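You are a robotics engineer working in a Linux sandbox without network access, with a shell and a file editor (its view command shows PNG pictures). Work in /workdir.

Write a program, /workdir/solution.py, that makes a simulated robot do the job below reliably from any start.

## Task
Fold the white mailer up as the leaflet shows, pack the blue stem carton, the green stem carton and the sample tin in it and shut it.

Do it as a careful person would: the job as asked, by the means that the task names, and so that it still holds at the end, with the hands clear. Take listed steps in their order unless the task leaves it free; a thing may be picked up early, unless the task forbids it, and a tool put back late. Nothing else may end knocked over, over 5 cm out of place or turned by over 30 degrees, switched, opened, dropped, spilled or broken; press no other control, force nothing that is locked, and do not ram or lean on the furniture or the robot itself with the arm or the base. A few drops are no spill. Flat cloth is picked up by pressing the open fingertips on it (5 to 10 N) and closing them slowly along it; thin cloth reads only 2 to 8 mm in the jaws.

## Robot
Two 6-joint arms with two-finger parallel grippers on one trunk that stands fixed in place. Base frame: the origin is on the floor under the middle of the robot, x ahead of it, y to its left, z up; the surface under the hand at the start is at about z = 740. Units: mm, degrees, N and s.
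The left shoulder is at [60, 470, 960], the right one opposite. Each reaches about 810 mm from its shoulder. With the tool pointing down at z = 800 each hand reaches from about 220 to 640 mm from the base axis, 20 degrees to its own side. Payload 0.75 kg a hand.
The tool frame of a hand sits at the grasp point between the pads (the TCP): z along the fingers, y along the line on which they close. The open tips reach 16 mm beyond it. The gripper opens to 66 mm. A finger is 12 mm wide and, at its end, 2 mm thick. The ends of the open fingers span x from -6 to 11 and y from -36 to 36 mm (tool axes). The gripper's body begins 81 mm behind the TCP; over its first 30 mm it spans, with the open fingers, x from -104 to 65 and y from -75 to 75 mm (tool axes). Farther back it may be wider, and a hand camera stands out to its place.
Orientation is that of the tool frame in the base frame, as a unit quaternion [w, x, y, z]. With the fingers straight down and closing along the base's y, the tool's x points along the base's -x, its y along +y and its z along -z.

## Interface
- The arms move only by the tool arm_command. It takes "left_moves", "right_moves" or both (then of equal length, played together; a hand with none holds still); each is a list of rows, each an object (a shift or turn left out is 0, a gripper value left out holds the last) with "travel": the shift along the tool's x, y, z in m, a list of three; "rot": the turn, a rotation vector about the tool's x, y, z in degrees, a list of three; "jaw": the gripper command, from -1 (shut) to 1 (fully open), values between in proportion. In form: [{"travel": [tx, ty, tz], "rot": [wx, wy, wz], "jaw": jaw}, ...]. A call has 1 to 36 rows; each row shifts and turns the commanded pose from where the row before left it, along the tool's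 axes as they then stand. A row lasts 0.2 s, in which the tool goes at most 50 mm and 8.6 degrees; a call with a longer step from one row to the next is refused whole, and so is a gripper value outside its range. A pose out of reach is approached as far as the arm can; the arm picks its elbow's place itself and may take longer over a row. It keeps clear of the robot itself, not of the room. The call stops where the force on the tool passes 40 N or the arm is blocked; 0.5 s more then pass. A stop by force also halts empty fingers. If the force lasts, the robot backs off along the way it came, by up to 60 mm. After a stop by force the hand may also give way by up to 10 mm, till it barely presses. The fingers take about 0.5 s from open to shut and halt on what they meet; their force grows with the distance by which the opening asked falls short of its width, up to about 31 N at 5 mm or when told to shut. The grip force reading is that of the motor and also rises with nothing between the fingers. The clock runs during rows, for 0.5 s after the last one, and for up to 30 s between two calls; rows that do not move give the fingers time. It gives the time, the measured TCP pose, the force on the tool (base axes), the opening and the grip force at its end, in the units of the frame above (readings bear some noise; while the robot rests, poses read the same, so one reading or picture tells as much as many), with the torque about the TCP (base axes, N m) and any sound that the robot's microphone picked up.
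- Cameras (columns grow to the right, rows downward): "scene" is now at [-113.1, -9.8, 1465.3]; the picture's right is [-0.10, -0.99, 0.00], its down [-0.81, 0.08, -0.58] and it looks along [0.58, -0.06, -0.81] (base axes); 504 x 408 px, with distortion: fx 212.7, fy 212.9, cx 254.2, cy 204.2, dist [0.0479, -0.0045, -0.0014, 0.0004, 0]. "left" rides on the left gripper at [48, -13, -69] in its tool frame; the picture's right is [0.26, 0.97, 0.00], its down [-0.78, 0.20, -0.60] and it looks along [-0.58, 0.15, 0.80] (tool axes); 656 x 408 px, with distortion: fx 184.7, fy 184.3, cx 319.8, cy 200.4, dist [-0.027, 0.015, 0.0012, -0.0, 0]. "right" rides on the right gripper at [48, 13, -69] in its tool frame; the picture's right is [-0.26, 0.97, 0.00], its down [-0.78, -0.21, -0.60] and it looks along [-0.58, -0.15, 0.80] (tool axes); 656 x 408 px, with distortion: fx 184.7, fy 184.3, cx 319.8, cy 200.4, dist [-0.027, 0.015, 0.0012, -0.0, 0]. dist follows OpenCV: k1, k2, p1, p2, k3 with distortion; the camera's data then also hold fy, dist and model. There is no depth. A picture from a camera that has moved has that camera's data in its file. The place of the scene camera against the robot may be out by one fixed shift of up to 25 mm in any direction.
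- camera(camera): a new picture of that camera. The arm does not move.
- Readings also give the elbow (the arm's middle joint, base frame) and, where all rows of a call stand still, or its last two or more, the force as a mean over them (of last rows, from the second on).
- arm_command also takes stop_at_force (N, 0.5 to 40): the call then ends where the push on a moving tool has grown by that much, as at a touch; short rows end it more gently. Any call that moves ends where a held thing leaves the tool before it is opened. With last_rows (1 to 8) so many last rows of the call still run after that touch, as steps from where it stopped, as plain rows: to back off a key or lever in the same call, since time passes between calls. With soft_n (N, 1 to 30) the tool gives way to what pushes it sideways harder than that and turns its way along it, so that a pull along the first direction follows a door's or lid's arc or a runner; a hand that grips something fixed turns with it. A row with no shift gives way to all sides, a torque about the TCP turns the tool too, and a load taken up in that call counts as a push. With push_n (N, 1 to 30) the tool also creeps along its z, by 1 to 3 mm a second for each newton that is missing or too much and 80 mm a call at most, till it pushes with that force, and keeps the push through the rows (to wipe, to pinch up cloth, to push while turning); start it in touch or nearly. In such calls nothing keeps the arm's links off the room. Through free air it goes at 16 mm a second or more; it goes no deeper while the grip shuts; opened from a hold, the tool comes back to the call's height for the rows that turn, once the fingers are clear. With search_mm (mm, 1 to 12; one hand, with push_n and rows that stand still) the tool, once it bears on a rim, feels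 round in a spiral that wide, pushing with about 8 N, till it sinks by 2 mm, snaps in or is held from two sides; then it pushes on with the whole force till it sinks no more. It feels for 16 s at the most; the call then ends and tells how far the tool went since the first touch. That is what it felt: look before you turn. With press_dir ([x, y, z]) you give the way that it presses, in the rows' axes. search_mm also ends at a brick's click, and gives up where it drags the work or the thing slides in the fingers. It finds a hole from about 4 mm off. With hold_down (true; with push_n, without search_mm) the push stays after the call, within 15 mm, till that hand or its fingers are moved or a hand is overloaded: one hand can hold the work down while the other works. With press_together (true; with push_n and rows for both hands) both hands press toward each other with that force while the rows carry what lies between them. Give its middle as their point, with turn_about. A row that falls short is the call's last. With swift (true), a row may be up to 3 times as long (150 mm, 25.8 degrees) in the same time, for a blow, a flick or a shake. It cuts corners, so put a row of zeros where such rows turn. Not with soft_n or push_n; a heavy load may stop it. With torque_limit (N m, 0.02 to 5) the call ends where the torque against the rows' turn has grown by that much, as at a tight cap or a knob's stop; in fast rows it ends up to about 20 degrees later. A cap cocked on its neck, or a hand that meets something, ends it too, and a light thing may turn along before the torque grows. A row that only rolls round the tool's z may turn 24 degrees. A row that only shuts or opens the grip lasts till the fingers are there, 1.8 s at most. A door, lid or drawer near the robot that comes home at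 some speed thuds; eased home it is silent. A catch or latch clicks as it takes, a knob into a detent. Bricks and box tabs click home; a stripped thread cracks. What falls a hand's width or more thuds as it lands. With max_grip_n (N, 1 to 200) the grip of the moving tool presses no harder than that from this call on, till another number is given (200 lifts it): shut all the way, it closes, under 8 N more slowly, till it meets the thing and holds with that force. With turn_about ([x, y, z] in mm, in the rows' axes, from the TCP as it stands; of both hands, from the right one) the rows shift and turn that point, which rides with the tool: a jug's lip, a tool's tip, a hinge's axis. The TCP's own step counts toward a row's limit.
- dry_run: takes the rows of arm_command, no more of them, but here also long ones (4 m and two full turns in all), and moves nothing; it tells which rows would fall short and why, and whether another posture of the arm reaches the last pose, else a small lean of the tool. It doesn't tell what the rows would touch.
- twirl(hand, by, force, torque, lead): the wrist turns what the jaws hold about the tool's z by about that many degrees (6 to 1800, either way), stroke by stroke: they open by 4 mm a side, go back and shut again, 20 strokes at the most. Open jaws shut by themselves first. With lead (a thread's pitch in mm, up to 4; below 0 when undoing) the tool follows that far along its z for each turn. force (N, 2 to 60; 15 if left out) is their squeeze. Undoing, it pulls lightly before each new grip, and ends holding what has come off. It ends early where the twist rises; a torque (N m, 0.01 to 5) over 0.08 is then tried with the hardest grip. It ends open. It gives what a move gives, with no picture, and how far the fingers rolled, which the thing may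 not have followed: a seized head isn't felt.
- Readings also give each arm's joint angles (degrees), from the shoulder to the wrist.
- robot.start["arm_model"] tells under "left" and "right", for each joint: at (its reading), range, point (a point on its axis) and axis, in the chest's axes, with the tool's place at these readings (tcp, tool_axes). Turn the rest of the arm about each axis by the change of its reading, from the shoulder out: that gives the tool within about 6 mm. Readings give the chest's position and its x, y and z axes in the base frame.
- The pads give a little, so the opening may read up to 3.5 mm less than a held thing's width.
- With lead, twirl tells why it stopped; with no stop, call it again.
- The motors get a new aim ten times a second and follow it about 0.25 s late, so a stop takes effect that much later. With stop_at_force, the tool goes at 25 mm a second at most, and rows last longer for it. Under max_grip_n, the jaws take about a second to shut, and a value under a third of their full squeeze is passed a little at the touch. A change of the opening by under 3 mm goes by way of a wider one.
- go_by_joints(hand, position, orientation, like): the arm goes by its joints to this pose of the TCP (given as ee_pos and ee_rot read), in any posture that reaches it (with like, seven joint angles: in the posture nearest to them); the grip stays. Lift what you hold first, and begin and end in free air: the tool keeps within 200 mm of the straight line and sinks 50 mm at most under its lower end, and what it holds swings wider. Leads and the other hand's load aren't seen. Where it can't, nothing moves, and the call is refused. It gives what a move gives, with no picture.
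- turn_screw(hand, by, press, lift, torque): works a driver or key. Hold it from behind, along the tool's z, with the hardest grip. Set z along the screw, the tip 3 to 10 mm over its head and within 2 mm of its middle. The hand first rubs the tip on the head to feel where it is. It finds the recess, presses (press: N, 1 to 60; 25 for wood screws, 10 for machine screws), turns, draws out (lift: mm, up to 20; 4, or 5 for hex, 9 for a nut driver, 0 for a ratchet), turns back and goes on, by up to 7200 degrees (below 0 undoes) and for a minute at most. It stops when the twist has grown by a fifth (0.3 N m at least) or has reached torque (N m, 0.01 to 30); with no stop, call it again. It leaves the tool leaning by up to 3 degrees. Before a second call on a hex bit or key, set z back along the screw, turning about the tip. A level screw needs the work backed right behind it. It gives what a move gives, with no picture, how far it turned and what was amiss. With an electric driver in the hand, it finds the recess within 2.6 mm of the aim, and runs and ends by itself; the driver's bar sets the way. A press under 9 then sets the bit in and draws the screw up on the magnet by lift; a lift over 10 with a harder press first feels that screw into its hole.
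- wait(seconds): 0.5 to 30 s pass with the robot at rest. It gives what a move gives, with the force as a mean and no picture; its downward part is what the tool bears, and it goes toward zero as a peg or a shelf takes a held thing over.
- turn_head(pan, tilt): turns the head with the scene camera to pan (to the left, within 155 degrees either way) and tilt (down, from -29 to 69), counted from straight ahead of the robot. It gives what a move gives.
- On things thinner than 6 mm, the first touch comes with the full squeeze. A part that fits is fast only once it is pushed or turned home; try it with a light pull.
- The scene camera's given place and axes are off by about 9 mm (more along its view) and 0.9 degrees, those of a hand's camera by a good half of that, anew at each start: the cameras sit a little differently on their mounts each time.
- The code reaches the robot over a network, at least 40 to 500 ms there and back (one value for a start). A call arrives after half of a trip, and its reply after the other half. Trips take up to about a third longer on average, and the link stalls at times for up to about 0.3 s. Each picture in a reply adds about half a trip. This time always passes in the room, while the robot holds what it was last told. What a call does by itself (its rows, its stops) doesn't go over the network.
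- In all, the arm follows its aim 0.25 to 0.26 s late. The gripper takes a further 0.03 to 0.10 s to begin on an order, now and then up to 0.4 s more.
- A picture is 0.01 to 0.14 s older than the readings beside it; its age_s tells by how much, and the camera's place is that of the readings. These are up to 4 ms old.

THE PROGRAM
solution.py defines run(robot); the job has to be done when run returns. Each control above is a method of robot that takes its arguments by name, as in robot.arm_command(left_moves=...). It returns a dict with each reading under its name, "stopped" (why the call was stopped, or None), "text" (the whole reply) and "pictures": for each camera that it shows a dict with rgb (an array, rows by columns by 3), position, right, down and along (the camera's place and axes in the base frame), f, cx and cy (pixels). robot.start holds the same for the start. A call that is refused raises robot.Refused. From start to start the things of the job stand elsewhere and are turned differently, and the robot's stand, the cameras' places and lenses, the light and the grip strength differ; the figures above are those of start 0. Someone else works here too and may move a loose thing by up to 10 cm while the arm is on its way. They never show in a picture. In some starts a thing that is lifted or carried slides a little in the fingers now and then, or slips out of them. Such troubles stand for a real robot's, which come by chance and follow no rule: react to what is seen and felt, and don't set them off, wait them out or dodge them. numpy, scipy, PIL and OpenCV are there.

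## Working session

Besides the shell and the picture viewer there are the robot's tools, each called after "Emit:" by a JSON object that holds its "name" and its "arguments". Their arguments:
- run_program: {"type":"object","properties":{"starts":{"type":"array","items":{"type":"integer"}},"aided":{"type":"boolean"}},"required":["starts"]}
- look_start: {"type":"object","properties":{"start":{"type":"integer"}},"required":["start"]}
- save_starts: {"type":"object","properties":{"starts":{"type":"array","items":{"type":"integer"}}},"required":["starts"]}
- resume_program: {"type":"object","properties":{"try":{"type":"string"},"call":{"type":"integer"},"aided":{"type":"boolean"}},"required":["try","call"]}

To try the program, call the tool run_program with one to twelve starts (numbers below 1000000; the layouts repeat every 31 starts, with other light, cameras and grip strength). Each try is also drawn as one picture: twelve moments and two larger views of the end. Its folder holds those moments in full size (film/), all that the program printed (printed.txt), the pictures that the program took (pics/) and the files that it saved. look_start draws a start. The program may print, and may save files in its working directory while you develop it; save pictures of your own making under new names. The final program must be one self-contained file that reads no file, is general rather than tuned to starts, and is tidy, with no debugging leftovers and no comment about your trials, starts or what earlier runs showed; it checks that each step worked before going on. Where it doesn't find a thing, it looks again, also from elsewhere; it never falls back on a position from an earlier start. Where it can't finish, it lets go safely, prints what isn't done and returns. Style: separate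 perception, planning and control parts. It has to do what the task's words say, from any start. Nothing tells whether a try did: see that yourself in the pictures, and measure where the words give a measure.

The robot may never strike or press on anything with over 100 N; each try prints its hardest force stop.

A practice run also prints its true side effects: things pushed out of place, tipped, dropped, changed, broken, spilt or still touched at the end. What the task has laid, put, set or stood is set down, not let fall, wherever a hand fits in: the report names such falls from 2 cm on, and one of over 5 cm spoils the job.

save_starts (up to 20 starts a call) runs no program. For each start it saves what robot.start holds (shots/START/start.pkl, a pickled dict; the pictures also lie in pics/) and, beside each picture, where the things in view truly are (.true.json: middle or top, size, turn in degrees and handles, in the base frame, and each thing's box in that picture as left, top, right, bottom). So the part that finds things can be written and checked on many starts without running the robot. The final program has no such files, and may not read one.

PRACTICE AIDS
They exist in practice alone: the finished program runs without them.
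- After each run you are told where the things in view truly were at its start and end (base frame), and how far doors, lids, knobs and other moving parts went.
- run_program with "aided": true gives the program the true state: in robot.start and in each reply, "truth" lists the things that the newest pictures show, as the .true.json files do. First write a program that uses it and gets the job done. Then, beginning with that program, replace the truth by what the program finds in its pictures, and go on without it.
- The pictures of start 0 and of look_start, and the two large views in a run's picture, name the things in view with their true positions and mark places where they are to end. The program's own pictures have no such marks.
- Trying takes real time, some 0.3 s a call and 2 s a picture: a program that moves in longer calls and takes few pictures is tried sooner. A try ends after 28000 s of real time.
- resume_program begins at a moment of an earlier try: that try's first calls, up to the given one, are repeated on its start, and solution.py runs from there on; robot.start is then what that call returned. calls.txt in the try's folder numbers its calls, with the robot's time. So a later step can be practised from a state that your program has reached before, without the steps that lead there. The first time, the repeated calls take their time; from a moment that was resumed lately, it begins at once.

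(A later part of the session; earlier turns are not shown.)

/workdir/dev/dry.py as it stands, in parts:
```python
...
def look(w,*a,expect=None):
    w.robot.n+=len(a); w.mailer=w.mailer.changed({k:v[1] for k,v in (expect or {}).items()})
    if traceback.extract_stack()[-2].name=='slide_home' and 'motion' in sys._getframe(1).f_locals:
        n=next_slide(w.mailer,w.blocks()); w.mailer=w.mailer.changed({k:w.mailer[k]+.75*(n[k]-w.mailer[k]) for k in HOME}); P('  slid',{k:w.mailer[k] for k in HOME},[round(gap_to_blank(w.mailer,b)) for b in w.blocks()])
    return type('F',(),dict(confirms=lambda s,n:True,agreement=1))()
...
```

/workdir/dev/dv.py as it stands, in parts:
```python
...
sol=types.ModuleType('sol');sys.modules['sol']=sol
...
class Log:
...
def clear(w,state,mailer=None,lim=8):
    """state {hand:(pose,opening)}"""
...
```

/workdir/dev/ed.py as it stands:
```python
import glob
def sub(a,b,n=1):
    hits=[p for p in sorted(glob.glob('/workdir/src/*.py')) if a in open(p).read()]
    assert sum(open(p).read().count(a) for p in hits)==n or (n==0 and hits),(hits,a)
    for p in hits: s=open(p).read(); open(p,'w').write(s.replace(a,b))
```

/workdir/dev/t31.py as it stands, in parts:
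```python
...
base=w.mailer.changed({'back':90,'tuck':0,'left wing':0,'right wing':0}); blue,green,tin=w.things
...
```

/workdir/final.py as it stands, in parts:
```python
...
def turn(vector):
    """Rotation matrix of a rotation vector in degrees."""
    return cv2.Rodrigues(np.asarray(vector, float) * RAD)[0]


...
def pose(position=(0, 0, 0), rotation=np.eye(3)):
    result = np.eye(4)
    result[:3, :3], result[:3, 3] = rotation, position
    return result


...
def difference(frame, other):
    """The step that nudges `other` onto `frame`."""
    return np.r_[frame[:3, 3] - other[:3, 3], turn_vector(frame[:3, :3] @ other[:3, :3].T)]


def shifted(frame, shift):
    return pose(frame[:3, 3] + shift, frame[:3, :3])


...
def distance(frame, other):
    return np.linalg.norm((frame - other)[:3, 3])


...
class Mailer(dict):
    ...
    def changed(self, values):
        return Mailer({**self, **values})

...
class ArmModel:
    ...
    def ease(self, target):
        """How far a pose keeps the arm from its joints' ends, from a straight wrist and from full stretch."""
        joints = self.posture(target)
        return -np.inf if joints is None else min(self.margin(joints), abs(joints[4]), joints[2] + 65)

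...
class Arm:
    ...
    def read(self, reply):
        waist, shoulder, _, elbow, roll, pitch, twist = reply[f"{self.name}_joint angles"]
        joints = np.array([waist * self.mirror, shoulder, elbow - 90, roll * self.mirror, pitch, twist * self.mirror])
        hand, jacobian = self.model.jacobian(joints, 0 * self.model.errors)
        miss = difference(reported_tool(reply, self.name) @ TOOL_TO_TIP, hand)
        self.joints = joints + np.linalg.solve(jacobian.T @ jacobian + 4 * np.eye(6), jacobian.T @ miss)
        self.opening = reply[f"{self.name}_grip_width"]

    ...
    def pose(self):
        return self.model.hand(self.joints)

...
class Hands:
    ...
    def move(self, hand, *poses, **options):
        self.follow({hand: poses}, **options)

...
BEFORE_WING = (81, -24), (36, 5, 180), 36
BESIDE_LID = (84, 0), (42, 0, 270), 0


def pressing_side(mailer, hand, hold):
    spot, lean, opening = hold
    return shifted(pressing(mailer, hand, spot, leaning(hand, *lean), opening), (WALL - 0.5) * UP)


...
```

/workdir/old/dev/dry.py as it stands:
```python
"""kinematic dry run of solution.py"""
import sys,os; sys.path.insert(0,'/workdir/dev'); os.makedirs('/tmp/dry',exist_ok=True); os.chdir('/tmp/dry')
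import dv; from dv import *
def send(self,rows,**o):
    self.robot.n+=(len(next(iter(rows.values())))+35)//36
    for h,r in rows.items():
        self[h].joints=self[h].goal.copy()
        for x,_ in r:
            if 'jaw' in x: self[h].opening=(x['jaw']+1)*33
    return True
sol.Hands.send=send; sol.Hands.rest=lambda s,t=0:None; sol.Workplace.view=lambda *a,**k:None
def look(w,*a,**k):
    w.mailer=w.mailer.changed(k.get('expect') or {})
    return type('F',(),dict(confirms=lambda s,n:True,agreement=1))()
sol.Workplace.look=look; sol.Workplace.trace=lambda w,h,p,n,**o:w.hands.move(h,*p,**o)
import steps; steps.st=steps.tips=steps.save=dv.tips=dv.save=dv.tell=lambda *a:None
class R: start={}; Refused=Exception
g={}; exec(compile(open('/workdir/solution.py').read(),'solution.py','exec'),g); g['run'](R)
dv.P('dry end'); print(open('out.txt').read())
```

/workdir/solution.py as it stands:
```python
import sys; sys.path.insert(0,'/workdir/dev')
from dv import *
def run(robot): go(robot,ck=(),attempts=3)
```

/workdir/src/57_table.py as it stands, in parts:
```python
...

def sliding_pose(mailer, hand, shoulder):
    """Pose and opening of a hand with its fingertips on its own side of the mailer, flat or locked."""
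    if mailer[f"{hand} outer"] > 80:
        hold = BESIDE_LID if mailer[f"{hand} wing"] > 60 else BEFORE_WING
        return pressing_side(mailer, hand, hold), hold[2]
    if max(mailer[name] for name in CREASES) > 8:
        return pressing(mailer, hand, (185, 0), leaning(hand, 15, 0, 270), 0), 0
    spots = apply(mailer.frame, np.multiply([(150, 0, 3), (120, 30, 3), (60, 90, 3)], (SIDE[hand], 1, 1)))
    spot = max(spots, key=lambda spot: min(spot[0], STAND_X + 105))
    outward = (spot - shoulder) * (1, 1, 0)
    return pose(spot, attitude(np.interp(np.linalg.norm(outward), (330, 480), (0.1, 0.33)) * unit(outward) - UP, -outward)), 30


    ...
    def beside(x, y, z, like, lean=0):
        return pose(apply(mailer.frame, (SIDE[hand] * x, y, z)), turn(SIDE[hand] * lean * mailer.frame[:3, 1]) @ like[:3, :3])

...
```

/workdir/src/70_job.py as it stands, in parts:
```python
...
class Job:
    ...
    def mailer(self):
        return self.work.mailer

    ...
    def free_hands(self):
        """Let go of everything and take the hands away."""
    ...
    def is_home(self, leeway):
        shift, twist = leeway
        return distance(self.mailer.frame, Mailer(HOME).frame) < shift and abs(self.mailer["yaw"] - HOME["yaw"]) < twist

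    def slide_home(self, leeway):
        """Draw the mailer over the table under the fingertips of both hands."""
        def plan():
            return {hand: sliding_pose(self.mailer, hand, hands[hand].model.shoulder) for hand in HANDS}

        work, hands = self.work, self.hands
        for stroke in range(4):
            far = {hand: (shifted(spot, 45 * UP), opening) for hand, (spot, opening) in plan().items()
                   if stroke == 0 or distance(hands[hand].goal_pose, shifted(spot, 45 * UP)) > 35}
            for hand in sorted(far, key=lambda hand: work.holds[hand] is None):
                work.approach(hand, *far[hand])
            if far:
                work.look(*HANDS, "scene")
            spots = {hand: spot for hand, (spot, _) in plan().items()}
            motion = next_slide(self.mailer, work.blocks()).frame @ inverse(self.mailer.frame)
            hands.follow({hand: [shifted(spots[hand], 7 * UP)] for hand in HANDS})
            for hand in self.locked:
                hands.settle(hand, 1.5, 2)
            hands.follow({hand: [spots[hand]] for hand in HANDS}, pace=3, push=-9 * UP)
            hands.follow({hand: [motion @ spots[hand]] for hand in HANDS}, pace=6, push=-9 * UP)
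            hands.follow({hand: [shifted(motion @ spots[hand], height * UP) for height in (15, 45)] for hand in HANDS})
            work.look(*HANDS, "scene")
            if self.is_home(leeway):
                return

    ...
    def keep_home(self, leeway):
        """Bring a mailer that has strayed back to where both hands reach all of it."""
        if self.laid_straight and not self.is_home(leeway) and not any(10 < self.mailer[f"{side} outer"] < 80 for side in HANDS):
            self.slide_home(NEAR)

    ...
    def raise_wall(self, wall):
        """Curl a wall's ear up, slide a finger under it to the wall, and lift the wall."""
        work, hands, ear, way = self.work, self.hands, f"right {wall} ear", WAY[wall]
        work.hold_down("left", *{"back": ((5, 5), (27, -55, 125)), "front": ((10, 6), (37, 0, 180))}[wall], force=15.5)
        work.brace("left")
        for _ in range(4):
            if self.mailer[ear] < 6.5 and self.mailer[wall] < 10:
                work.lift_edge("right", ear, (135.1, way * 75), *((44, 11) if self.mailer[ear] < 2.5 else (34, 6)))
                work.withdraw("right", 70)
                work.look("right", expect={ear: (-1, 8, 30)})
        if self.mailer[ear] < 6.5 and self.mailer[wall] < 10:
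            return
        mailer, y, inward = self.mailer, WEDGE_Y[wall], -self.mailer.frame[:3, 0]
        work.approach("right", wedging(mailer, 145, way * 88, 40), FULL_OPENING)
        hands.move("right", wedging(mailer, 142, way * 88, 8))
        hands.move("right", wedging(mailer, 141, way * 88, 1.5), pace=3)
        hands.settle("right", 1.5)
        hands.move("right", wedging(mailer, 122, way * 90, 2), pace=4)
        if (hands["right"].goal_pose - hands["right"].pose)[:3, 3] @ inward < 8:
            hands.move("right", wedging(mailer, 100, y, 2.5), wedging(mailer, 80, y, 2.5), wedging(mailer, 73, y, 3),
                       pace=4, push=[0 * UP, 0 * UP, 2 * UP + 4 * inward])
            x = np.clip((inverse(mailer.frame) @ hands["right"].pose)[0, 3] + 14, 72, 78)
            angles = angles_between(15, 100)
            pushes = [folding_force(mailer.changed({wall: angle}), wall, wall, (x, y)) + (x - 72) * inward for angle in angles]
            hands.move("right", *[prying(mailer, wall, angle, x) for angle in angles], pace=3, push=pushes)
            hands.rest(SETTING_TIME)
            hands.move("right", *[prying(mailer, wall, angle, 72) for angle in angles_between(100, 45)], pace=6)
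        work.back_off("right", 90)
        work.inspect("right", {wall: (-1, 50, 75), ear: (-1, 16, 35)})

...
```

```bash
cd /workdir/dev && python3 - <<'E'
from ed import sub
sub("start, 20 * (x < 250)), beside(PASSING_X, -25, low, start, 20)]","start, 28 * (x < 250)), beside(PASSING_X, -25, low, start, 28)]")
E
python3 t31.py | awk 'NR<7 || (NR>18&&NR<31)'; cat > t32.py <<'E'
import sys,os; sys.argv=sys.argv[:1]+['14']+sys.argv[1:]; flt=sys.argv[2:]; del sys.argv[2:]
from dry import *
import dry
sol.print=dv.P=dry.P=lambda *a:LOG.append(' '.join(map(str,a)))
rng=np.random.default_rng(0)
for label,b in SAVED:
    if not any(f in label for f in flt): continue
    res=[]
    for d in ((-43,-41,37),(-15,-97,36),(-15,-97,-30),(90,0,0),(-70,0,0),(0,90,10),(70,-70,20),(70,70,-20),(0,0,-35),(-60,60,20),(25,15,8)):
        LOG=[]; j=pickle.loads(b); w=dry.W=j.work; w.robot=w.hands.robot=Log(R,0)
        try:
            j.free_hands(); LOG.clear()
            w.mailer=w.mailer.changed({k:HOME[k]+v for k,v in zip(HOME,d)})
            j.keep_home(NEAR); r='ok' if j.is_home(NEAR) else 'notyet'
        except StepFailed as e: r=str(e).split()[1][0]+'!'+str([t.lineno for t in traceback.extract_tb(e.__traceback__) if '70_' in t.filename][-1])
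        res.append(r+str(sum('slid' in l and 'slide_home' not in l for l in LOG))+''.join(sorted({'['+l.split(')')[-1].strip()[:40]+']' for l in LOG if 'slid {' not in l})[:2]))
    print(label,*res)
E
CHECK=slide_home python3 t32.py "raise the back" "raise the front" "stand the back" "right back ear" "left back ear" "bend the" "pack the green" "right wing" "lower the" "press the"
```

```text
blue stem carton [561. 170.] 1
  (0, 0, 0, -46) 31cam 30cam 32cam 22rail 39mount 28mount ease 14
  (15, 15, 5, -37) 34cam 34cam 39cam 25rail 38mount 28mount ease 13
  (15, 15, 5, -55) 20cam 17cam 16cam 25rail 38mount 28mount ease 13
  (0, -20, -5, -37) 44cam 44cam 44cam 33rail 40mount 28mount ease 14
  (20, -5, -5, -55) 17rail 16rail 20rail 27rail 41mount 28mount ease 14
green stem carton [ 470. -430.] 0
  (0, 0, 0, -46) 161f+ 172rail 172rail 73thing 30thing 26thing 19thing 7r- ease 13
  (15, 15, 5, -37) 181f+ 187rail 190rail 74thing 29mount 26thing 19thing 6r- ease 14
  (15, 15, 5, -55) 181f+ 187rail 190rail 74thing 30thing 26thing 19thing 7r- ease 14
  (0, -20, -5, -37) 130f+ 140f+ 140rail 69rail 30thing 26thing 19thing 6r- ease 8
  (20, -5, -5, -55) 161f+ 167rail 167rail 74r+ 30thing 26thing 19thing 7r- ease 10
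sample tin [ 600. -250.] 0
  (0, 0, 0, -46) 63f+ 64rail 64rail 43r+ 47mount 39r- 19thing 7r- ease 16
  (15, 15, 5, -37) 73f+ 80rail 80rail 40rail 38mount 34rail 19thing 6r- ease 14
  (15, 15, 5, -55) 74rail 74rail 74rail 45r+ 55mount 41r- 19thing 7r- ease 14
  (0, -20, -5, -37) 46rail 46rail 46rail 32r+ 39mount 34rail 19thing 6r- ease 16
  (20, -5, -5, -55) 44rail 44rail 44rail 37r+ 55thing 41r- 19thing 7r- ease 16
raise the back wall ok3[RECENTRE 6 {'x': 340.0, 'y': -51.0, 'yaw][l.f--Louter 0; l.f--Ltop 1; l.f+-Ltop 1;] ok3[RECENTRE 6 {'x': 368.0, 'y': -107.0, 'ya][l.f+-Lbe 1; r.f--Router 0; r.f+-Router 0] ok3[RECENTRE 6 {'x': 368.0, 'y': -107.0, 'ya][l.f--Linner 0; l.f+-Linner -0; r.f--Rout] ok2[RECENTRE 6 {'x': 473.0, 'y': -10.0, 'yaw][l.f--Lfe 1] ok2[RECENTRE 6 {'x': 313.0, 'y': -10.0, 'yaw][l.f--Louter 0; l.f+-Ltop 1; l.f+-Linner ] ok2[RECENTRE 6 {'x': 383.0, 'y': 80.0, 'yaw'][l.f--Louter 0; l.f+-Ltop 2; l.f+-Linner ] ok2[RECENTRE 6 {'x': 453.0, 'y': -80.0, 'yaw][l.f--Linner -0; l.f+-Linner -0; r.f--Rfe] ok2[RECENTRE 6 {'x': 453.0, 'y': 60.0, 'yaw'][l.f--Louter -0; l.f+-Linner 0; r.f--Rtop] ok3[RECENTRE 6 {'x': 383.0, 'y': -10.0, 'yaw][l.f--Louter -0; l.f+-Linner -0; r.f--Rto] ok3[RECENTRE 6 {'x': 323.0, 'y': 50.0, 'yaw'][l.f--Louter 0; l.f+-Louter 0; r.f--Rinne] ok1[RECENTRE 6 {'x': 408.0, 'y': 5.0, 'yaw':][l.f--Louter 0; l.f+-Louter 0; r.f--Rinne]
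raise the front wall ok3[RECENTRE 9 {'x': 340.0, 'y': -51.0, 'yaw][l.f--Linner 0; l.f+-Linner -0; l.rail-pl] ok3[RECENTRE 9 {'x': 368.0, 'y': -107.0, 'ya][l.f--Linner 0; l.f+-Linner 0; r.f--Route] ok3[RECENTRE 9 {'x': 368.0, 'y': -107.0, 'ya][l.f--Linner 0; l.f+-Linner -0; r.f--Rinn] ok2[RECENTRE 9 {'x': 473.0, 'y': -10.0, 'yaw][l.f--Linner 0; l.f+-Linner 0; r.f--Rinne] ok2[RECENTRE 9 {'x': 313.0, 'y': -10.0, 'yaw][l.f--Linner 1; l.f+-Linner -0; r.f--Rinn] ok2[RECENTRE 9 {'x': 383.0, 'y': 80.0, 'yaw'][l.f--Linner 1; l.f+-Linner -0; r.f--Rinn] ok2[RECENTRE 9 {'x': 453.0, 'y': -80.0, 'yaw][l.f--Linner 1; l.f+-Linner -0; r.f--Rinn] ok2[RECENTRE 9 {'x': 453.0, 'y': 60.0, 'yaw'][l.f--Lfe 0; l.f+-Lfe -0] ok3[RECENTRE 9 {'x': 383.0, 'y': -10.0, 'yaw][l.f--Linner 0; l.f+-Linner -0; r.f--Rinn] ok3[RECENTRE 9 {'x': 323.0, 'y': 50.0, 'yaw'][l.f--Linner 1; l.f+-Linner -0; r.f--Rinn] ok1[RECENTRE 9 {'x': 408.0, 'y': 5.0, 'yaw':][l.f--Linner 0; l.f+-Linner -0]
stand the back wall up ok3[RECENTRE 8 {'x': 340.0, 'y': -51.0, 'yaw][l.f--Linner 0; l.f+-Linner -0; l.rail-pl] ok3[RECENTRE 8 {'x': 368.0, 'y': -107.0, 'ya][l.f--Linner 0; l.f+-Linner 0; r.f--Route] ok3[RECENTRE 8 {'x': 368.0, 'y': -107.0, 'ya][l.f--Linner 0; l.f+-Linner -0; r.f--Rinn] ok2[RECENTRE 8 {'x': 473.0, 'y': -10.0, 'yaw][l.f--Linner 0; l.f+-Linner 0; r.f--Rinne] ok2[RECENTRE 8 {'x': 313.0, 'y': -10.0, 'yaw][l.f--Linner 1; l.f+-Linner -0; r.f--Rinn] ok2[RECENTRE 8 {'x': 383.0, 'y': 80.0, 'yaw'][l.f--Linner 1; l.f+-Linner -0; r.f--Rinn] ok2[RECENTRE 8 {'x': 453.0, 'y': -80.0, 'yaw][l.f--Linner 1; l.f+-Linner -0; r.f--Rinn] ok2[RECENTRE 8 {'x': 453.0, 'y': 60.0, 'yaw'][l.f--Lfe -3] ok3[RECENTRE 8 {'x': 383.0, 'y': -10.0, 'yaw][l.f--Linner 0; l.f+-Linner -0; r.f--Rinn] ok3[RECENTRE 8 {'x': 323.0, 'y': 50.0, 'yaw'][l.f--Linner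 1; l.f+-Linner -0; r.f--Rinn] ok1[RECENTRE 8 {'x': 408.0, 'y': 5.0, 'yaw':][l.f--Linner 0; l.f+-Linner -0]
fold the right back ear in ok3[RECENTRE 8 {'x': 340.0, 'y': -51.0, 'yaw][l.f--Linner 0; l.f+-Linner -0; l.rail-pl] ok3[RECENTRE 8 {'x': 368.0, 'y': -107.0, 'ya][l.f--Linner 0; l.f+-Linner 0; r.f--Route] ok3[RECENTRE 8 {'x': 368.0, 'y': -107.0, 'ya][l.f--Linner 0; l.f+-Linner -0; r.f--Rinn] ok2[RECENTRE 8 {'x': 473.0, 'y': -10.0, 'yaw][l.f--Linner 0; l.f+-Linner 0; r.f--Rinne] ok2[RECENTRE 8 {'x': 313.0, 'y': -10.0, 'yaw][l.f--Linner 1; l.f+-Linner -0; r.f--Rinn] ok2[RECENTRE 8 {'x': 383.0, 'y': 80.0, 'yaw'][l.f--Linner 1; l.f+-Linner -0; r.f--Rinn] ok2[RECENTRE 8 {'x': 453.0, 'y': -80.0, 'yaw][l.f--Linner 1; l.f+-Linner -0; r.f--Rinn] ok2[RECENTRE 8 {'x': 453.0, 'y': 60.0, 'yaw'][l.f--Linner 1; l.f+-Linner -0; r.f--Rinn] ok3[RECENTRE 8 {'x': 383.0, 'y': -10.0, 'yaw][l.f--Linner 0; l.f+-Linner -0; r.f--Rinn] ok3[RECENTRE 8 {'x': 323.0, 'y': 50.0, 'yaw'][l.f--Linner 1; l.f+-Linner -0; r.f--Rinn] ok1[RECENTRE 8 {'x': 408.0, 'y': 5.0, 'yaw':][l.f--Linner 0; l.f+-Linner -0]
fold the left back ear in ok3[RECENTRE 10 {'x': 340.0, 'y': -51.0, 'ya][l.f--Linner 0; l.f+-Linner -0; l.rail-pl] ok3[RECENTRE 10 {'x': 368.0, 'y': -107.0, 'y][l.f--Linner 0; l.f+-Linner 0] ok3[RECENTRE 10 {'x': 368.0, 'y': -107.0, 'y][l.f--Linner 0; l.f+-Linner -0; r.f--Rtop] ok2[RECENTRE 10 {'x': 473.0, 'y': -10.0, 'ya][l.f--Linner 0; l.f+-Linner 0; r.f+-Rfe 2] ok2[RECENTRE 10 {'x': 313.0, 'y': -10.0, 'ya][l.f--Linner 1; l.f+-Linner -0; r.f--Rtop] ok2[RECENTRE 10 {'x': 383.0, 'y': 80.0, 'yaw][l.f--Linner 1; l.f+-Linner -0; r.f--Rtop] ok2[RECENTRE 10 {'x': 453.0, 'y': -80.0, 'ya][l.f--Linner 1; l.f+-Linner -0; r.f--Rtop] ok2[RECENTRE 10 {'x': 453.0, 'y': 60.0, 'yaw][l.f--Linner 1; l.f+-Linner -0; r.f--Rtop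] ok3[!! 18 right joint step [ 1.  0.  0. 25. ][RECENTRE 10 {'x': 383.0, 'y': -10.0, 'ya] ok3[RECENTRE 10 {'x': 323.0, 'y': 50.0, 'yaw][l.f--Linner 1; l.f+-Linner -0; r.f--Rtop] ok1[RECENTRE 10 {'x': 408.0, 'y': 5.0, 'yaw'][l.f--Linner 0; l.f+-Linner -0]
bend the lid back l!1380[RECENTRE 8 {'x': 340.0, 'y': -51.0, 'yaw][left joints [-68.  24.  22.  31.   7. 13] l!1380[RECENTRE 8 {'x': 368.0, 'y': -107.0, 'ya][l.f--Louter 1; l.f--Ltop -1; l.f--Linner] ok3[RECENTRE 8 {'x': 368.0, 'y': -107.0, 'ya][l.f--Louter 1; l.f--Ltop -1; l.f--Linner] ok2[RECENTRE 8 {'x': 473.0, 'y': -10.0, 'yaw][l.f--Lfe 2; l.f--Louter 2; l.f--Ltop -1;] ok2[RECENTRE 8 {'x': 313.0, 'y': -10.0, 'yaw][l.f+-Louter 2; l.f+-Ltop 1; l.cam-lid 1;] ok2[RECENTRE 8 {'x': 383.0, 'y': 80.0, 'yaw'][l.f+-front 1; l.rail-lid 3; l.rail-tuck ] ok2[RECENTRE 8 {'x': 453.0, 'y': -80.0, 'yaw][l.f--Louter 1; l.f--Ltop -1; l.f--Linner] ok2[RECENTRE 8 {'x': 453.0, 'y': 60.0, 'yaw'][l.f--Louter 1; l.f--Ltop -1; l.f--Linner] ok4[!! 16 right joint step [ 2.  0.  0. 41. ][RECENTRE 8 {'x': 383.0, 'y': -10.0, 'yaw] ok2[RECENTRE 8 {'x': 323.0, 'y': 50.0, 'yaw'][l.f--Louter 1; l.f--Ltop -1; l.f--Linner] ok1[RECENTRE 8 {'x': 408.0, 'y': 5.0, 'yaw':][l.f--Louter 1; l.f--Ltop -1; l.f--Linner]
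pack the green stem carton l!1380[RECENTRE 3 {'x': 340.0, 'y': -51.0, 'yaw][left joints [-68.  24.  22.  31.   7. 13] l!1380[RECENTRE 3 {'x': 368.0, 'y': -107.0, 'ya][l.f--Louter 1; l.f--Ltop -1; l.f--Linner] ok4[RECENTRE 3 {'x': 368.0, 'y': -107.0, 'ya][l.f--Louter 1; l.f--Ltop -1; l.f--Linner] ok2[RECENTRE 3 {'x': 473.0, 'y': -10.0, 'yaw][l.f--Lfe 2; l.f--Louter 2; l.f--Ltop -1;] ok2[RECENTRE 3 {'x': 313.0, 'y': -10.0, 'yaw][l.f--Louter 1; l.f--Ltop -1; l.f--Linner] ok2[RECENTRE 3 {'x': 383.0, 'y': 80.0, 'yaw'][l.f--Louter 1; l.f--Ltop -1; l.f--Linner] ok3[RECENTRE 3 {'x': 453.0, 'y': -80.0, 'yaw][l.f--Louter 1; l.f--Ltop -1; l.f--Linner] ok2[RECENTRE 3 {'x': 453.0, 'y': 60.0, 'yaw'][l.f--Louter 1; l.f--Ltop -1; l.f--Linner] ok3[!! 11 right joint step [ 2.  0.  0. 42. ][RECENTRE 3 {'x': 383.0, 'y': -10.0, 'yaw] ok2[RECENTRE 3 {'x': 323.0, 'y': 50.0, 'yaw'][l.f--Louter 1; l.f--Ltop -1; l.f--Linner] ok1[RECENTRE 3 {'x': 408.0, 'y': 5.0, 'yaw':][l.f--Louter 1; l.f--Ltop -1; l.f--Linner]
fold the right wing in l!1340[RECENTRE 11 {'x': 340.0, 'y': -51.0, 'ya][left joints [ -66.   18.   27.   63.    ] ok3[!! 19 left joint step [ 1.  1.  1. 53.  ][RECENTRE 11 {'x': 368.0, 'y': -107.0, 'y] ok4[RECENTRE 11 {'x': 368.0, 'y': -107.0, 'y][l.f--Ltop -0; l.f--Linner 1; l.f+-Louter] ok2[RECENTRE 11 {'x': 473.0, 'y': -10.0, 'ya][l.f--Ltop -0; l.f--Linner 1; l.f+-Louter] ok2[RECENTRE 11 {'x': 313.0, 'y': -10.0, 'ya][l.f--Ltop -0; l.f--Linner 1; l.f+-Louter] ok2[RECENTRE 11 {'x': 383.0, 'y': 80.0, 'yaw][l.f--Ltop -0; l.f--Linner 1; l.f+-Louter] ok2[RECENTRE 11 {'x': 453.0, 'y': -80.0, 'ya][l.f--Ltop -0; l.f--Linner 1; l.f+-Louter] ok3[RECENTRE 11 {'x': 453.0, 'y': 60.0, 'yaw][l.f--Ltop -0; l.f--Linner 1; l.f+-Louter] ok3[!! 19 right joint step [ 2.  0.  1. 42. ][RECENTRE 11 {'x': 383.0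, 'y': -10.0, 'ya] ok3[RECENTRE 11 {'x': 323.0, 'y': 50.0, 'yaw][l.f--Ltop -0; l.f--Linner 1; l.f+-Louter] ok1[RECENTRE 11 {'x': 408.0, 'y': 5.0, 'yaw'][l.f--Ltop -0; l.f--Linner 1; l.f+-Louter]
lower the lid l!1340[RECENTRE 11 {'x': 340.0, 'y': -51.0, 'ya][left joints [ -66.   18.   27.   63.    ] ok3[!! 19 left joint step [ 1.  1.  1. 53.  ][RECENTRE 11 {'x': 368.0, 'y': -107.0, 'y] ok4[RECENTRE 11 {'x': 368.0, 'y': -107.0, 'y][l.f--Ltop -0; l.f--Linner 1; l.f+-Louter] ok2[RECENTRE 11 {'x': 473.0, 'y': -10.0, 'ya][l.f--Ltop -0; l.f--Linner 1; l.f+-Louter] ok2[RECENTRE 11 {'x': 313.0, 'y': -10.0, 'ya][l.f--Ltop -0; l.f--Linner 1; l.f+-Louter] ok2[RECENTRE 11 {'x': 383.0, 'y': 80.0, 'yaw][l.f--Ltop -0; l.f--Linner 1; l.f+-Louter] ok2[RECENTRE 11 {'x': 453.0, 'y': -80.0, 'ya][l.f--Ltop -0; l.f--Linner 1; l.f+-Louter] ok3[RECENTRE 11 {'x': 453.0, 'y': 60.0, 'yaw][l.f--Ltop -0; l.f--Linner 1; l.f+-Louter] r!1340[RECENTRE 11 {'x': 383.0, 'y': -10.0, 'ya][right joints [  54.   14.   34.  -89.   ] ok3[RECENTRE 11 {'x': 323.0, 'y': 50.0, 'yaw][l.f--Ltop -0; l.f--Linner 1; l.f+-Louter] ok1[RECENTRE 11 {'x': 408.0, 'y': 5.0, 'yaw'][l.f--Ltop -0; l.f--Linner 1; l.f+-Louter]
press the lid home l!1340[RECENTRE 8 {'x': 340.0, 'y': -51.0, 'yaw][left joints [ -66.   18.   27.   63.    ] ok3[!! 16 left joint step [ 1.  1.  1. 53.  ][RECENTRE 8 {'x': 368.0, 'y': -107.0, 'ya] ok4[RECENTRE 8 {'x': 368.0, 'y': -107.0, 'ya][l.f--Ltop -0; l.f--Linner 1; l.f+-Louter] ok2[RECENTRE 8 {'x': 473.0, 'y': -10.0, 'yaw][l.f--Ltop -0; l.f--Linner 1; l.f+-Louter] ok2[RECENTRE 8 {'x': 313.0, 'y': -10.0, 'yaw][l.f--Ltop -0; l.f--Linner 1; l.f+-Louter] ok2[RECENTRE 8 {'x': 383.0, 'y': 80.0, 'yaw'][l.f--Ltop -0; l.f--Linner 1; l.f+-Louter] ok2[RECENTRE 8 {'x': 453.0, 'y': -80.0, 'yaw][l.f--Ltop -0; l.f--Linner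 1; l.f+-Louter] ok3[RECENTRE 8 {'x': 453.0, 'y': 60.0, 'yaw'][l.f--Ltop -0; l.f--Linner 1; l.f+-Louter] r!1340[RECENTRE 8 {'x': 383.0, 'y': -10.0, 'yaw][right joints [  54.   14.   34.  -89.   ] ok3[RECENTRE 8 {'x': 323.0, 'y': 50.0, 'yaw'][l.f--Ltop -0; l.f--Linner 1; l.f+-Louter] ok1[RECENTRE 8 {'x': 408.0, 'y': 5.0, 'yaw':][l.f--Ltop -0; l.f--Linner 1; l.f+-Louter]
```

```bash
cd /workdir/dev && python3 - <<'E'
from ed import sub
sub('''        for stroke in range(4):
            far = {hand: (shifted(spot, 45 * UP), opening) for hand, (spot, opening) in plan().items()
                   if stroke == 0 or distance(hands[hand].goal_pose, shifted(spot, 45 * UP)) > 35}''','''        for _ in range(4):
            far = {hand: (shifted(spot, 45 * UP), opening) for hand, (spot, opening) in plan().items()
                   if np.linalg.norm(difference(hands[hand].goal_pose, shifted(spot, 45 * UP))) > 35}''')
sub("sliding_pose(self.mailer, hand, hands[hand].model.shoulder)","sliding_pose(self.mailer, hand, hands[hand].model)")
sub('''def sliding_pose(mailer, hand, shoulder):''','''def sliding_pose(mailer, hand, model):''')
sub("    outward = (spot - shoulder) * (1, 1, 0)\n    return pose(spot","    outward = (spot - model.shoulder) * (1, 1, 0)\n    return pose(spot")
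sub('''        hold = BESIDE_LID if mailer[f"{hand} wing"] > 60 else BEFORE_WING
''','''        hold = max((BESIDE_LID if mailer[f"{hand} wing"] > 60 else BEFORE_WING, STEEP_ON_SIDE),
                   key=lambda each: min(15, model.ease(shifted(pressing_side(mailer, hand, each), 45 * UP))))
''')
sub('''BESIDE_LID = (84, 0), (42, 0, 270), 0
''','''BESIDE_LID = (84, 0), (42, 0, 270), 0
STEEP_ON_SIDE = (84, -24), (22, 0, 90), 0
''')
s=open('t32.py').read()
s=s.replace("""+''.join(sorted({'['+l.split(')')[-1].strip()[:40]+']' for l in LOG if 'slid {' not in l})[:2])""","""+''.join(sorted({'['+x.strip()[:22]+']' for l in LOG if 'slid {' not in l and 'RECEN' not in l for x in l.split(')')[-1].split(';') if '.f' not in x})[:1])""")
open('t32.py','w').write(s)
E
CHECK=slide_home python3 t32.py "left back ear" "bend the" "right wing" "tuck the flap" "press the"; python3 dry.py 14 | grep -v "^# " | head -20;  python3 dry.py 14 | tail -22 | tr '\n' '|'
```

```text
fold the left back ear in ok3[l.cam-platform -11] ok3[l.cam-platform -13] ok3[r.cam-Rwing -15] ok2[r.rail-Rwing 2] ok2[r.cam-Rwing -2] ok2[l.mount-Lwing -2] ok2[r.rail-Rwing 2] ok2[l.r--Lfe 1] ok4[r.cam-Rwing -13] ok3[l.cam-platform -11] ok1[r.rail-Rwing 2]
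bend the lid back ok4[l.cam-Lwing -6] ok4[l.r+-Lwing -8] ok3[l.rail-Lwing 2] ok2[l.rail-Lwing 2] ok2[l.cam-Lwing -1] ok2[l.r--Lwing 0] ok2[l.rail-Lwing 2] ok2[l.rail-Lwing 2] ok4[l.rail-Lwing 2] ok3[l.r+-lid -4] ok1[l.rail-Lwing 0]
fold the right wing in ok4[l.cam-Lwing -3] ok4[l.r+-Lwing -3] ok4[r.cam-Rwing -15] ok2[r.rail-Rwing 2] ok2[r.cam-Rwing -2] ok2[l.mount-Lwing -9] ok2[r.r+-tuck 3] ok3[l.mount-Lwing 1] ok3[r.cam-Rwing -14] ok3[l.r+-Lwing -0] ok1[l.r--Lwing 0]
tuck the flap in ok4[l.r+-Lwing -1] ok4[l.r+-Lwing -1] ok4[r.cam-Rwing -6] ok2 ok2 ok2[l.cam-Lwing -5] ok2[r.r+-Rwing -5] ok3[l.r+-Lwing -10] ok4[r.r--Rwing -0] ok3[l.r+-Lwing -1] ok1[l.r--Lwing 3]
press the lid home ok4 ok4 ok4 ok2 ok2 ok2 ok2 ok3 ok4 ok3 ok1
  slid {x 385.6, y -44.4, yaw -93.2} [59, 155, 60]
  slid {x 383.4, y -15.5, yaw -91.4} [39, 184, 91]
  !! 318 left joint step [ 2.  1.  3. 21.  5. 21.] pitch 13

# 179 stand the front wall up t0 real3|# 194 fold the right back ear in t0 real4|# 211 fold the right front ear in t0 real5|# 220 lock the right side wall t0 real5|# 249 fold the left back ear in t0 real6|# 271 fold the left front ear in t0 real8|# 280 lock the left side wall t0 real9|# 309 fetch the blue stem carton from behind the lid t0 real9|  !! 318 left joint step [ 2.  1.  3. 21.  5. 21.] pitch 13|# 325 bend the lid back t0 real10|# 333 pack the blue stem carton t0 real11|# 354 push the blue stem carton to the back t0 real11|# 361 pack the green stem carton t0 real11|# 382 pack the sample tin t0 real12|# 402 crease the tuck flap t0 real12|# 424 fold the left wing in t0 real13|# 436 fold the right wing in t0 real14|# 462 lower the lid t0 real15|# 482 tuck the flap in t0 real16|# 491 press the lid home t0 real16|# 511 ALL DONE t0 real18||
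```

```bash
cd /workdir/dev && python3 - <<'E'
from ed import sub
sub("start, 28 * (x < 250)), beside(PASSING_X, -25, low, start, 28)]","start, 23 * (x < 250)), beside(PASSING_X, -25, low, start, 23)]")
sub("PASSING_X = 185.0","PASSING_X = 190.0")
sub("self.hands.move(hand, waypoint @ grip, pace=16)","self.hands.move(hand, waypoint @ grip)")
sub("self.hands.move(hand, *way_back, pace=16)","self.hands.move(hand, *way_back)")
sub("pose((SIDE[hand] * PASSING_X, -25, -HALF_THICK), turn(UP * 90))","pose((SIDE[hand] * (PASSING_X - 15), -30, -HALF_THICK), turn(UP * 90))")
E
python3 t31.py | awk 'NR<13'; cat > t33.py <<'E'
from t31 import *
for st in ({'lid':0},{'lid':5,'tuck':72},{'lid':0,'tuck':72,'left wing':90,'right wing':90},{'lid':46,'tuck':72,'left wing':90,'right wing':90}):
    M=base.changed({**HOME,**st})
    print(st,clear(w,{h:(pressing_side(M,h,STEEP_ON_SIDE),0) for h in HANDS},M,8))
E
python3 t33.py; python3 dry.py 14 | grep -v "^# " 
```

```text
blue stem carton [561. 170.] 1
  (0, 0, 0, -46) 31cam 30cam 32cam 19rail 32mount 18mount ease 14
  (15, 15, 5, -37) 34cam 34cam 39cam 22rail 30mount 18mount ease 13
  (15, 15, 5, -55) 20cam 17cam 16cam 21rail 30mount 18mount ease 13
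  (0, -20, -5, -37) 44cam 44cam 44cam 28rail 33mount 18mount ease 14
  (20, -5, -5, -55) 17rail 16rail 20rail 21rail 34mount 18mount ease 14
blue stem carton True 0
  (0, 0, 0, -46) 28r- 28mount 31thing 27thing 19thing 7r+ ease 15
  (15, 15, 5, -37) 23mount 23mount 31thing 27thing 19thing 6r+ ease 16
  (15, 15, 5, -55) 28r- 32rail 31thing 27thing 19thing 7r+ ease 16
  (0, -20, -5, -37) 23mount 23mount 31thing 27thing 19thing 6r+ ease 11
  (20, -5, -5, -55) 28r- 32rail 31thing 27thing 19thing 7r+ ease 11
{'lid': 0} l.f--Louter 1; l.f--Ltop -1; l.f--Linner 0; l.f+-Ltop -1; l.f+-Linner -1; r.f--Rtop -0; r.f--Rinner -0; r.f+-Router 1; r.f+-Rtop -1; r.f+-Rinner 1
{'lid': 5, 'tuck': 72} l.f--Louter 1; l.f--Ltop -1; l.f--Linner 0; l.f+-Ltop -1; l.f+-Linner -1; l.rail-tuck -4; l.cam-lid 7; l.cam-Lwing 6; r.f--Rtop -0; r.f--Rinner -0; r.f+-Router 1; r.f+-Rtop -1; r.f+-Rinner 1; r.rail-tuck -4; r.cam-lid 7; r.cam-Rwing 6
{'lid': 0, 'tuck': 72, 'left wing': 90, 'right wing': 90} l.f--Louter 1; l.f--Ltop -1; l.f--Linner 0; l.f+-Ltop -1; l.f+-Linner -1; l.r+-Lwing -1; l.rail-tuck -7; l.cam-Lwing 7; r.f--Rtop -0; r.f--Rinner -0; r.f+-Router 1; r.f+-Rtop -1; r.f+-Rinner 1; r.r--Rwing -1; r.rail-tuck -7; r.cam-Rwing 7
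{'lid': 46, 'tuck': 72, 'left wing': 90, 'right wing': 90} l.f--Louter 1; l.f--Ltop -1; l.f--Linner 0; l.f+-Ltop -1; l.f+-Linner -1; l.r+-lid -1; l.r+-tuck 2; l.r+-Lwing -2; r.f--Rtop -0; r.f--Rinner -0; r.f+-Router 1; r.f+-Rtop -1; r.f+-Rinner 1; r.r--lid -1; r.r--tuck 2; r.r--Rwing -1
  slid {x 385.6, y -44.4, yaw -93.2} [59, 155, 60]
  slid {x 383.4, y -15.5, yaw -91.4} [39, 184, 91]
  !! 318 left joint step [ 2.  2.  3. 19.  5. 19.] pitch 13
```

```bash
cd /workdir; sed -i 's/STEEP_ON_SIDE = (84, -24), (22, 0, 90), 0/STEEP_ON_SIDE = (84, -24), (25, 0, 90), 0/' src/55_folds.py; sed -n 110,385p src/30_vision.py
```

```text
    def __init__(self):
        parts, names = [], list(PANELS)
        for index, (name, panel) in enumerate(PANELS.items()):
            for outline in [panel.outline] + (SLOTS if name == "floor" else []):
                points, along, outward = outline_samples(outline, EDGE_SPACING)
                neighbour = np.full(len(points), -1)
                for key, other in PANELS.items():
                    if key == panel.parent or other.parent == name:
                        neighbour[other.outside_by(points + 0.5 * outward) < 0] = names.index(key)
                parts.append((points, along, outward, neighbour, np.full(len(points), index)))
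        self.points, self.along, self.outward, self.neighbour, self.panel = map(np.concatenate, zip(*parts))
        self.moved_by = np.zeros((len(PANELS), len(CREASES)), bool)
        for index, name in enumerate(PANELS):
            while name != "floor":
                self.moved_by[index, CREASES.index(name)] = True
                name = PANELS[name].parent

    def panels_moved_by(self, creases):
        return self.moved_by[:, [CREASES.index(name) for name in creases]].any(1)


EDGES = CardEdges()
ALL_PANELS = np.ones(len(PANELS), bool)


def card_on_rays(frames, eye, points, own_panels):
    """Which points have another panel in front of them, and which have one behind them."""
    before, behind = np.zeros((2, len(points)), bool)
    for index, (name, frame) in enumerate(frames.items()):
        start, ends = (eye - frame[:3, 3]) @ frame[:3, :3], (points - frame[:3, 3]) @ frame[:3, :3]
        share = start[2] / (start[2] - ends[:, 2] + 1e-9)
        hit = PANELS[name].outside_by(start + (ends - start) * share[:, None]) < np.where(share < 1, 1.0, -1.0)
        hit &= (share > 0) & (own_panels != index).all(0)
        before |= hit & (share < 1)
        behind |= hit & (share >= 1)
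    return before, behind


class Contours:
    """The edge samples of some panels that a camera should see.

    A cut edge shows as a dark brown band, so the picture grows darker from
    the panel's face onto the band, and from any card behind onto it too.
    """

    def __init__(self, frames, view, camera, panels=ALL_PANELS):
        eye, stack = camera[:3, 3], np.array(list(frames.values()))
        own = stack[EDGES.panel]
        along, outward, middle = (np.einsum("nij,nj->ni", own[:, :3, :3], part)
                                  for part in (EDGES.along, EDGES.outward, EDGES.points))
        middle = middle + own[:, :3, 3]
        sight = unit(eye - middle)
        face = own[:, :3, 2] * np.sign(dot(sight, own[:, :3, 2]))[:, None]
        cut = EDGES.neighbour < 0
        corner = ~cut & (dot(sight, own[:, :3, 2]) < 0) & (dot(sight, stack[EDGES.neighbour, :3, 2]) > 0)
        band = cut * dot(sight, outward) * 2 * HALF_THICK * view.focal[0] / np.linalg.norm(eye - middle, axis=1)
        near = np.flatnonzero(panels[EDGES.panel] & ((cut | corner) & (dot(sight, face) > 0.12) | (band > 1.5)))
        index = np.r_[near, np.flatnonzero(panels[EDGES.panel] & (band > 1.5) & (middle[:, 2] > TABLE_Z + 8))]
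        side = np.where(np.arange(len(index)) < len(near), 1, -1)[:, None]
        bulge = np.where(corner[:, None], unit(face + outward - sight * dot(sight, face + outward)[:, None]), face)
        points = middle[index] + side * HALF_THICK * bulge[index]
        outward = side * (outward - face * (band > 0)[:, None])[index]
        hidden, on_card = card_on_rays(frames, eye, points, np.array([EDGES.panel[index], EDGES.neighbour[index]]))
        from_face = (side[:, 0] > 0) & (dot(sight, face) > 0.12)[index]
        darker = np.where(from_face, (band[index] > 0.7) | ~on_card & (face[index, 2] > 0.8), on_card)
        keep = ~hidden & view.shows(points, camera)
        self.view, self.camera = view, camera
        self.panel, self.points, self.darker = EDGES.panel[index[keep]], points[keep], darker[keep]
        self.pixels, self.normals = view.across(self.points, along[index[keep]], outward[keep], camera)
        lengths = np.linalg.norm(view.pixels(self.points + along[index[keep]] * EDGE_SPACING, camera) - self.pixels, axis=1)
        self.weights = np.clip(lengths / 3, 0, 1) * np.where(darker | ~on_card, 1, 0.4)[keep]
        self.bands = middle[index[keep & (side[:, 0] < 0)]]

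    def support(self, blur, motions=np.eye(4)[None]):
        """How well the picture bears the contours out, after each of some rigid motions."""
        def moved(points):
            return self.view.pixels(points @ motions[:, :3, :3].transpose(0, 2, 1) + motions[:, None, :3, 3], self.camera)

        slopes = np.stack([sample(slope, moved(self.points)) for slope in self.view.slopes(blur)], -1)
        drop, skew = -dot(slopes, self.normals), np.abs(dot(slopes, self.normals[:, ::-1] * (1, -1)))
        evidence = np.maximum(drop, -np.where(self.darker, 0.4, 0.7) * drop) - 0.4 * skew - 0.25
        brown = np.sqrt(sample(self.view.brownness(blur), moved(self.bands))) - 0.4
        return evidence @ self.weights + 1.5 * brown.sum(1)


def find_steps(view, pixels, normals, reach, darker=True):
    """Along each normal, the offset and strength of the best step in brightness."""
    pitch = 0.25 if reach < 5 else 0.5
    offsets = np.arange(-reach - 1, reach + 1.01, pitch)
    profiles = np.exp(sample(view.shade, pixels[:, None] + normals[:, None] * offsets[:, None]))
    slopes = -gaussian_filter1d(profiles, 0.5 / pitch, axis=1, order=1, mode="nearest") / pitch
    slopes = np.where(np.reshape(darker, (-1, 1)), slopes, np.abs(slopes)) / profiles.max(1, keepdims=True)
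    peaks = np.zeros_like(slopes)
    peaks[:, 1:-1] = slopes[:, 1:-1] * (slopes[:, 1:-1] >= np.maximum(slopes[:, :-2], slopes[:, 2:]))
    best = (np.sqrt(peaks.clip(0, 0.12)) * np.exp(-0.4 * (offsets / reach) ** 2)).argmax(1)
    return offsets[best], peaks[np.arange(len(best)), best]


def pull_on_points(view, camera, points, normals):
    """How far each pixel moves along its normal when its point moves along x, y and z."""
    pixels = view.pixels(points, camera)
    return np.stack([dot(view.pixels(points + 0.1 * axis, camera) - pixels, normals) * 10 for axis in np.eye(3)], 1)


class Fit:
    """The mailer's model, and the cameras' places, drawn onto the edges in some views."""

    def __init__(self, views, guess, spread, reaches=(10, 7, 5, 3, 2, 2), panels=ALL_PANELS):
        self.views, self.mailer, self.panels = views, Mailer(guess), panels
        self.margins = {}
        self.camera_steps = np.zeros((len(views), 6))
        self.guess = np.array([guess[name] for name in FREEDOMS])
        spreads = [[spread.get(name, 1e-3) for name in FREEDOMS]] + [view.spread for view in views]
        self.prior = np.concatenate(spreads) ** -2.0
        for reach in reaches:
            self.improve(reach)

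    @property
    def cameras(self):
        return [nudged(view.camera, step) for view, step in zip(self.views, self.camera_steps)]

    def improve(self, reach):
        count = len(FREEDOMS)
        values = np.array([self.mailer[name] for name in FREEDOMS])
        self.information = np.diag(self.prior)
        gradient = -self.prior * np.r_[values - self.guess, self.camera_steps.ravel()]
        frames = self.mailer.panel_frames()
        pivots = np.array([apply(frames[name], PANELS[name].pivot) for name in CREASES])
        axes = np.array([frames[name][:3, :3] @ PANELS[name].axis for name in CREASES])
        self.expected, self.found = np.zeros((2, len(PANELS)))
        for number, (view, camera) in enumerate(zip(self.views, self.cameras)):
            seen = Contours(frames, view, camera, self.panels)
            if len(seen.points) == 0:
                continue
            offsets, strength = find_steps(view, seen.pixels, seen.normals, reach, seen.darker)
            pull = pull_on_points(view, camera, seen.points, seen.normals)
            rows = np.zeros((len(pull), len(self.prior)))
            rows[:, :6] = np.c_[pull, np.cross(seen.points - frames["floor"][:3, 3], pull)]
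            swing = np.einsum("nkj,nj->nk", np.cross(axes, seen.points[:, None] - pivots), pull)
            rows[:, 6:count] = swing * EDGES.moved_by[seen.panel]
            rows[:, 3:count] *= RAD
            first = count + 6 * number
            rows[:, first:first + 6] = -np.c_[pull, np.cross(seen.points - camera[:3, 3], pull) * RAD]
            scale = max(0.5, reach / 3)
            weights = seen.weights * np.clip(strength / 0.05, 0, 1) / (1 + (offsets / scale) ** 2) ** 2 / (2 * scale) ** 2
            self.information += rows.T @ (rows * weights[:, None])
            gradient += rows.T @ (weights * offsets)
            self.expected += np.bincount(seen.panel, seen.weights, len(PANELS))
            self.found += np.bincount(seen.panel, seen.weights * (strength > 0.02) * (np.abs(offsets) < 1.3), len(PANELS))
        step = np.linalg.solve(self.information, gradient)
        self.mailer = Mailer(zip(FREEDOMS, values + step[:count]))
        self.camera_steps += step[count:].reshape(-1, 6)

    @property
    def agreement(self):
        """The share of the edges in view that lie where the model has them."""
        return self.found.sum() / max(self.expected.sum(), 1)

    def confirms(self, name):
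        """Whether the edges that a crease moves were seen where the model has them."""
        moved = EDGES.panels_moved_by([name])
        return self.found[moved].sum() > max(8, 0.55 * self.expected[moved].sum()) and self.margins.get(name, np.inf) > 2

    def doubts(self):
        """The creases of the panels that should show but do not."""
        return [name for name, found, expected in zip(CREASES, self.found[1:], self.expected[1:]) if found < 0.5 * (expected - 8)]


def best_place(views, guess, panels, shifts, turns):
    """The mailer after the shift and turn on the table that the views bear out best."""
    steps = cuboid(shifts, shifts, turns)
    frame, contours = guess.frame, [Contours(guess.panel_frames(), view, view.camera, panels) for view in views]
    motions = np.array([nudged(frame, np.array([x, y, 0, 0, 0, yaw])) for x, y, yaw in steps]) @ inverse(frame)
    support = [sum(seen.support(2.0, part) for seen in contours) for part in np.array_split(motions, len(shifts))]
    x, y, yaw = steps[np.argmax(np.concatenate(support))]
    return guess.changed({"x": guess["x"] + x, "y": guess["y"] + y, "yaw": guess["yaw"] + yaw})


def search_mailer(view, guess, unknown):
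    """Find the mailer in a view from afar after it has been moved."""
    known = ~EDGES.panels_moved_by(unknown)
    rough = best_place([view], guess, known, np.arange(-184, 185, 8), np.arange(-44, 45, 4))
    return best_place([view], rough, known, np.arange(-9, 10, 3), np.arange(-6, 7, 2))


def search_creases(fit, guess, ranges):
    """The mailer with the angles that the views bear out best, and by how much each beats its rivals."""
    def scan(mailer, name, unknown):
        angles, panels = np.arange(*ranges[name], 1.5), ~EDGES.panels_moved_by(unknown)
        states = [mailer.changed({name: angle}) for angle in angles]
        support = [sum(Contours(frames, view, camera, panels).support(1.3)[0] for view, camera in zip(fit.views, cameras))
                   for frames in map(Mailer.panel_frames, states)]
        surprise = [sum(abs(state[each] - guess[each]) for each in ranges) / 20 for state in states]
        return angles, states, np.subtract(support, surprise)

    names, cameras = [name for name in CREASES if name in ranges], fit.cameras
    candidates, margins = [fit.mailer], {}
    for index, name in enumerate(names):
        peaks = []
        for mailer in candidates:
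            _, states, merits = scan(mailer, name, names[index + 1:])
            peaks += [(merits[at], states[at]) for at in np.flatnonzero(merits == maximum_filter1d(merits, 7))]
        peaks.sort(key=lambda peak: -peak[0])
        candidates = [state for merit, state in peaks[:3] if merit > peaks[0][0] - 20]
    mailer = candidates[0]
    for name in names:
        angles, states, merits = scan(mailer, name, [])
        mailer = states[merits.argmax()]
        margins[name] = merits.max() - merits[np.abs(angles - mailer[name]) > 8].max()
    return mailer, margins


def refit_mailer(views, guess, ranges):
    """Find the mailer again after it may have strayed; some creases may stand anywhere in a range."""
    def spreads(mailer):
        creases = {name: 3.0 if abs(mailer[name]) > 3 or name in ranges else 1.0 for name in CREASES}
        return {**creases, "x": 3.0, "y": 3.0, "yaw": 1.5}

    known = ~EDGES.panels_moved_by(ranges)
    placed = best_place(views, guess, known, np.linspace(-8, 8, 9), np.linspace(-5, 5, 9))
    mailer, margins = search_creases(Fit(views, placed, spreads(guess), (5, 3, 2), known), guess, ranges)
    fit = Fit(views, mailer, spreads(mailer), (3, 3, 2, 2))
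    fit.margins = margins
    return fit


def find_flat_blank(view):
    """Search the whole table for the outline of the flat blank."""
    cell, half = 4.0, 75
    xs, ys = np.arange(-100, 950, cell), np.arange(-800, 650, cell)
    grid = np.stack([*np.meshgrid(xs, ys), np.full((len(ys), len(xs)), TABLE_Z)], -1)
    slopes = (slopes_of(sample(view.shade, view.pixels(grid)), 1.5) * view.shows(grid)).astype(np.float32)
    beside = EDGES.points + 5 * EDGES.outward
    free = np.all([panel.outside_by(beside) > 0 for panel in PANELS.values()], 0)
    found = []
    for yaw in np.arange(-180, 180, 3.0):
        cells = np.round(EDGES.points[free] @ turn(UP * yaw).T / cell).astype(int) + half
        pattern = np.zeros((2, 2 * half + 1, 2 * half + 1), np.float32)
        pattern[:, cells[:, 1], cells[:, 0]] = -(EDGES.outward[free] @ turn(UP * yaw).T)[:, :2].T
        score = sum(cv2.matchTemplate(slope, part, cv2.TM_CCORR) for slope, part in zip(slopes, pattern))
        row, column = np.unravel_index(score.argmax(), score.shape)
        found.append((score.max() / np.hypot(*pattern).sum(), xs[column + half], ys[row + half], yaw))
    _, x, y, yaw = max(found)
    return Fit([view], Mailer({"x": x, "y": y, "yaw": yaw}), {"x": 50, "y": 50, "yaw": 10}, (5, 4, 3, 2, 2))


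def locate_camera(view, mailer):
    """Find where a hand's camera truly is from the flat blank that it sees."""
    seen = Contours(mailer.panel_frames(), view, view.camera)
    points, normals = seen.points, seen.normals
    slopes = view.slopes(2.5) * np.isinf(view.robot_depth)
    angles = np.arange(-2.5 * view.spread[3], 2.51 * view.spread[3], 1.25)

    def score(step):
        pixels = view.pixels(points[::2], nudged(view.camera, step))
        return -sum(sample(slope, pixels) @ normal for slope, normal in zip(slopes, normals[::2].T))

    view.camera = nudged(view.camera, max((np.r_[0, 0, 0, view.camera[:3, :3] @ lean]
                                           for lean in cuboid(angles, angles, (-6, -3, 0, 3, 6))), key=score))
    view.spread = np.repeat((20.0, 5.0), 3)
    return Fit([view], mailer, {}, (14, 10, 8, 6, 4, 3, 2, 2))


def locate_fingers(views, mount, opening):
    """Find a camera's place on its hand from the outline of the open fingertips."""
    near, far = np.array([4.85, 0, 0]), np.array([-4.85, 0, 0])
    edges = [(near, near + (7.2, 11.9, -30), (1, 1, 0.5)), (far, far + (-10.7, 2.8, -30), (-1, -1, 0)),
             (near, far, (0, -1, 1))]
    samples = [((start + (end - start) * share + (0, opening / 2, 0)) * (1, side, 1),
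                unit(end - start) * (1, side, 1), np.multiply(outward, (1, side, 1)))
               for start, end, outward in edges for side in (-1, 1) for share in np.linspace(0.15, 0.85, 10)]
    points, along, outward = map(np.array, zip(*samples))
    view = views[0].with_shade(np.percentile([other.shade for other in views], 80, axis=0))
    slopes = view.slopes(2.0)
    _, normals = view.across(points, along, -outward, mount)
```

```bash
cd /workdir; cat solution.py
```

```text
import sys; sys.path.insert(0,'/workdir/dev')
from dv import *
def run(robot): go(robot,ck=(),attempts=3)
```

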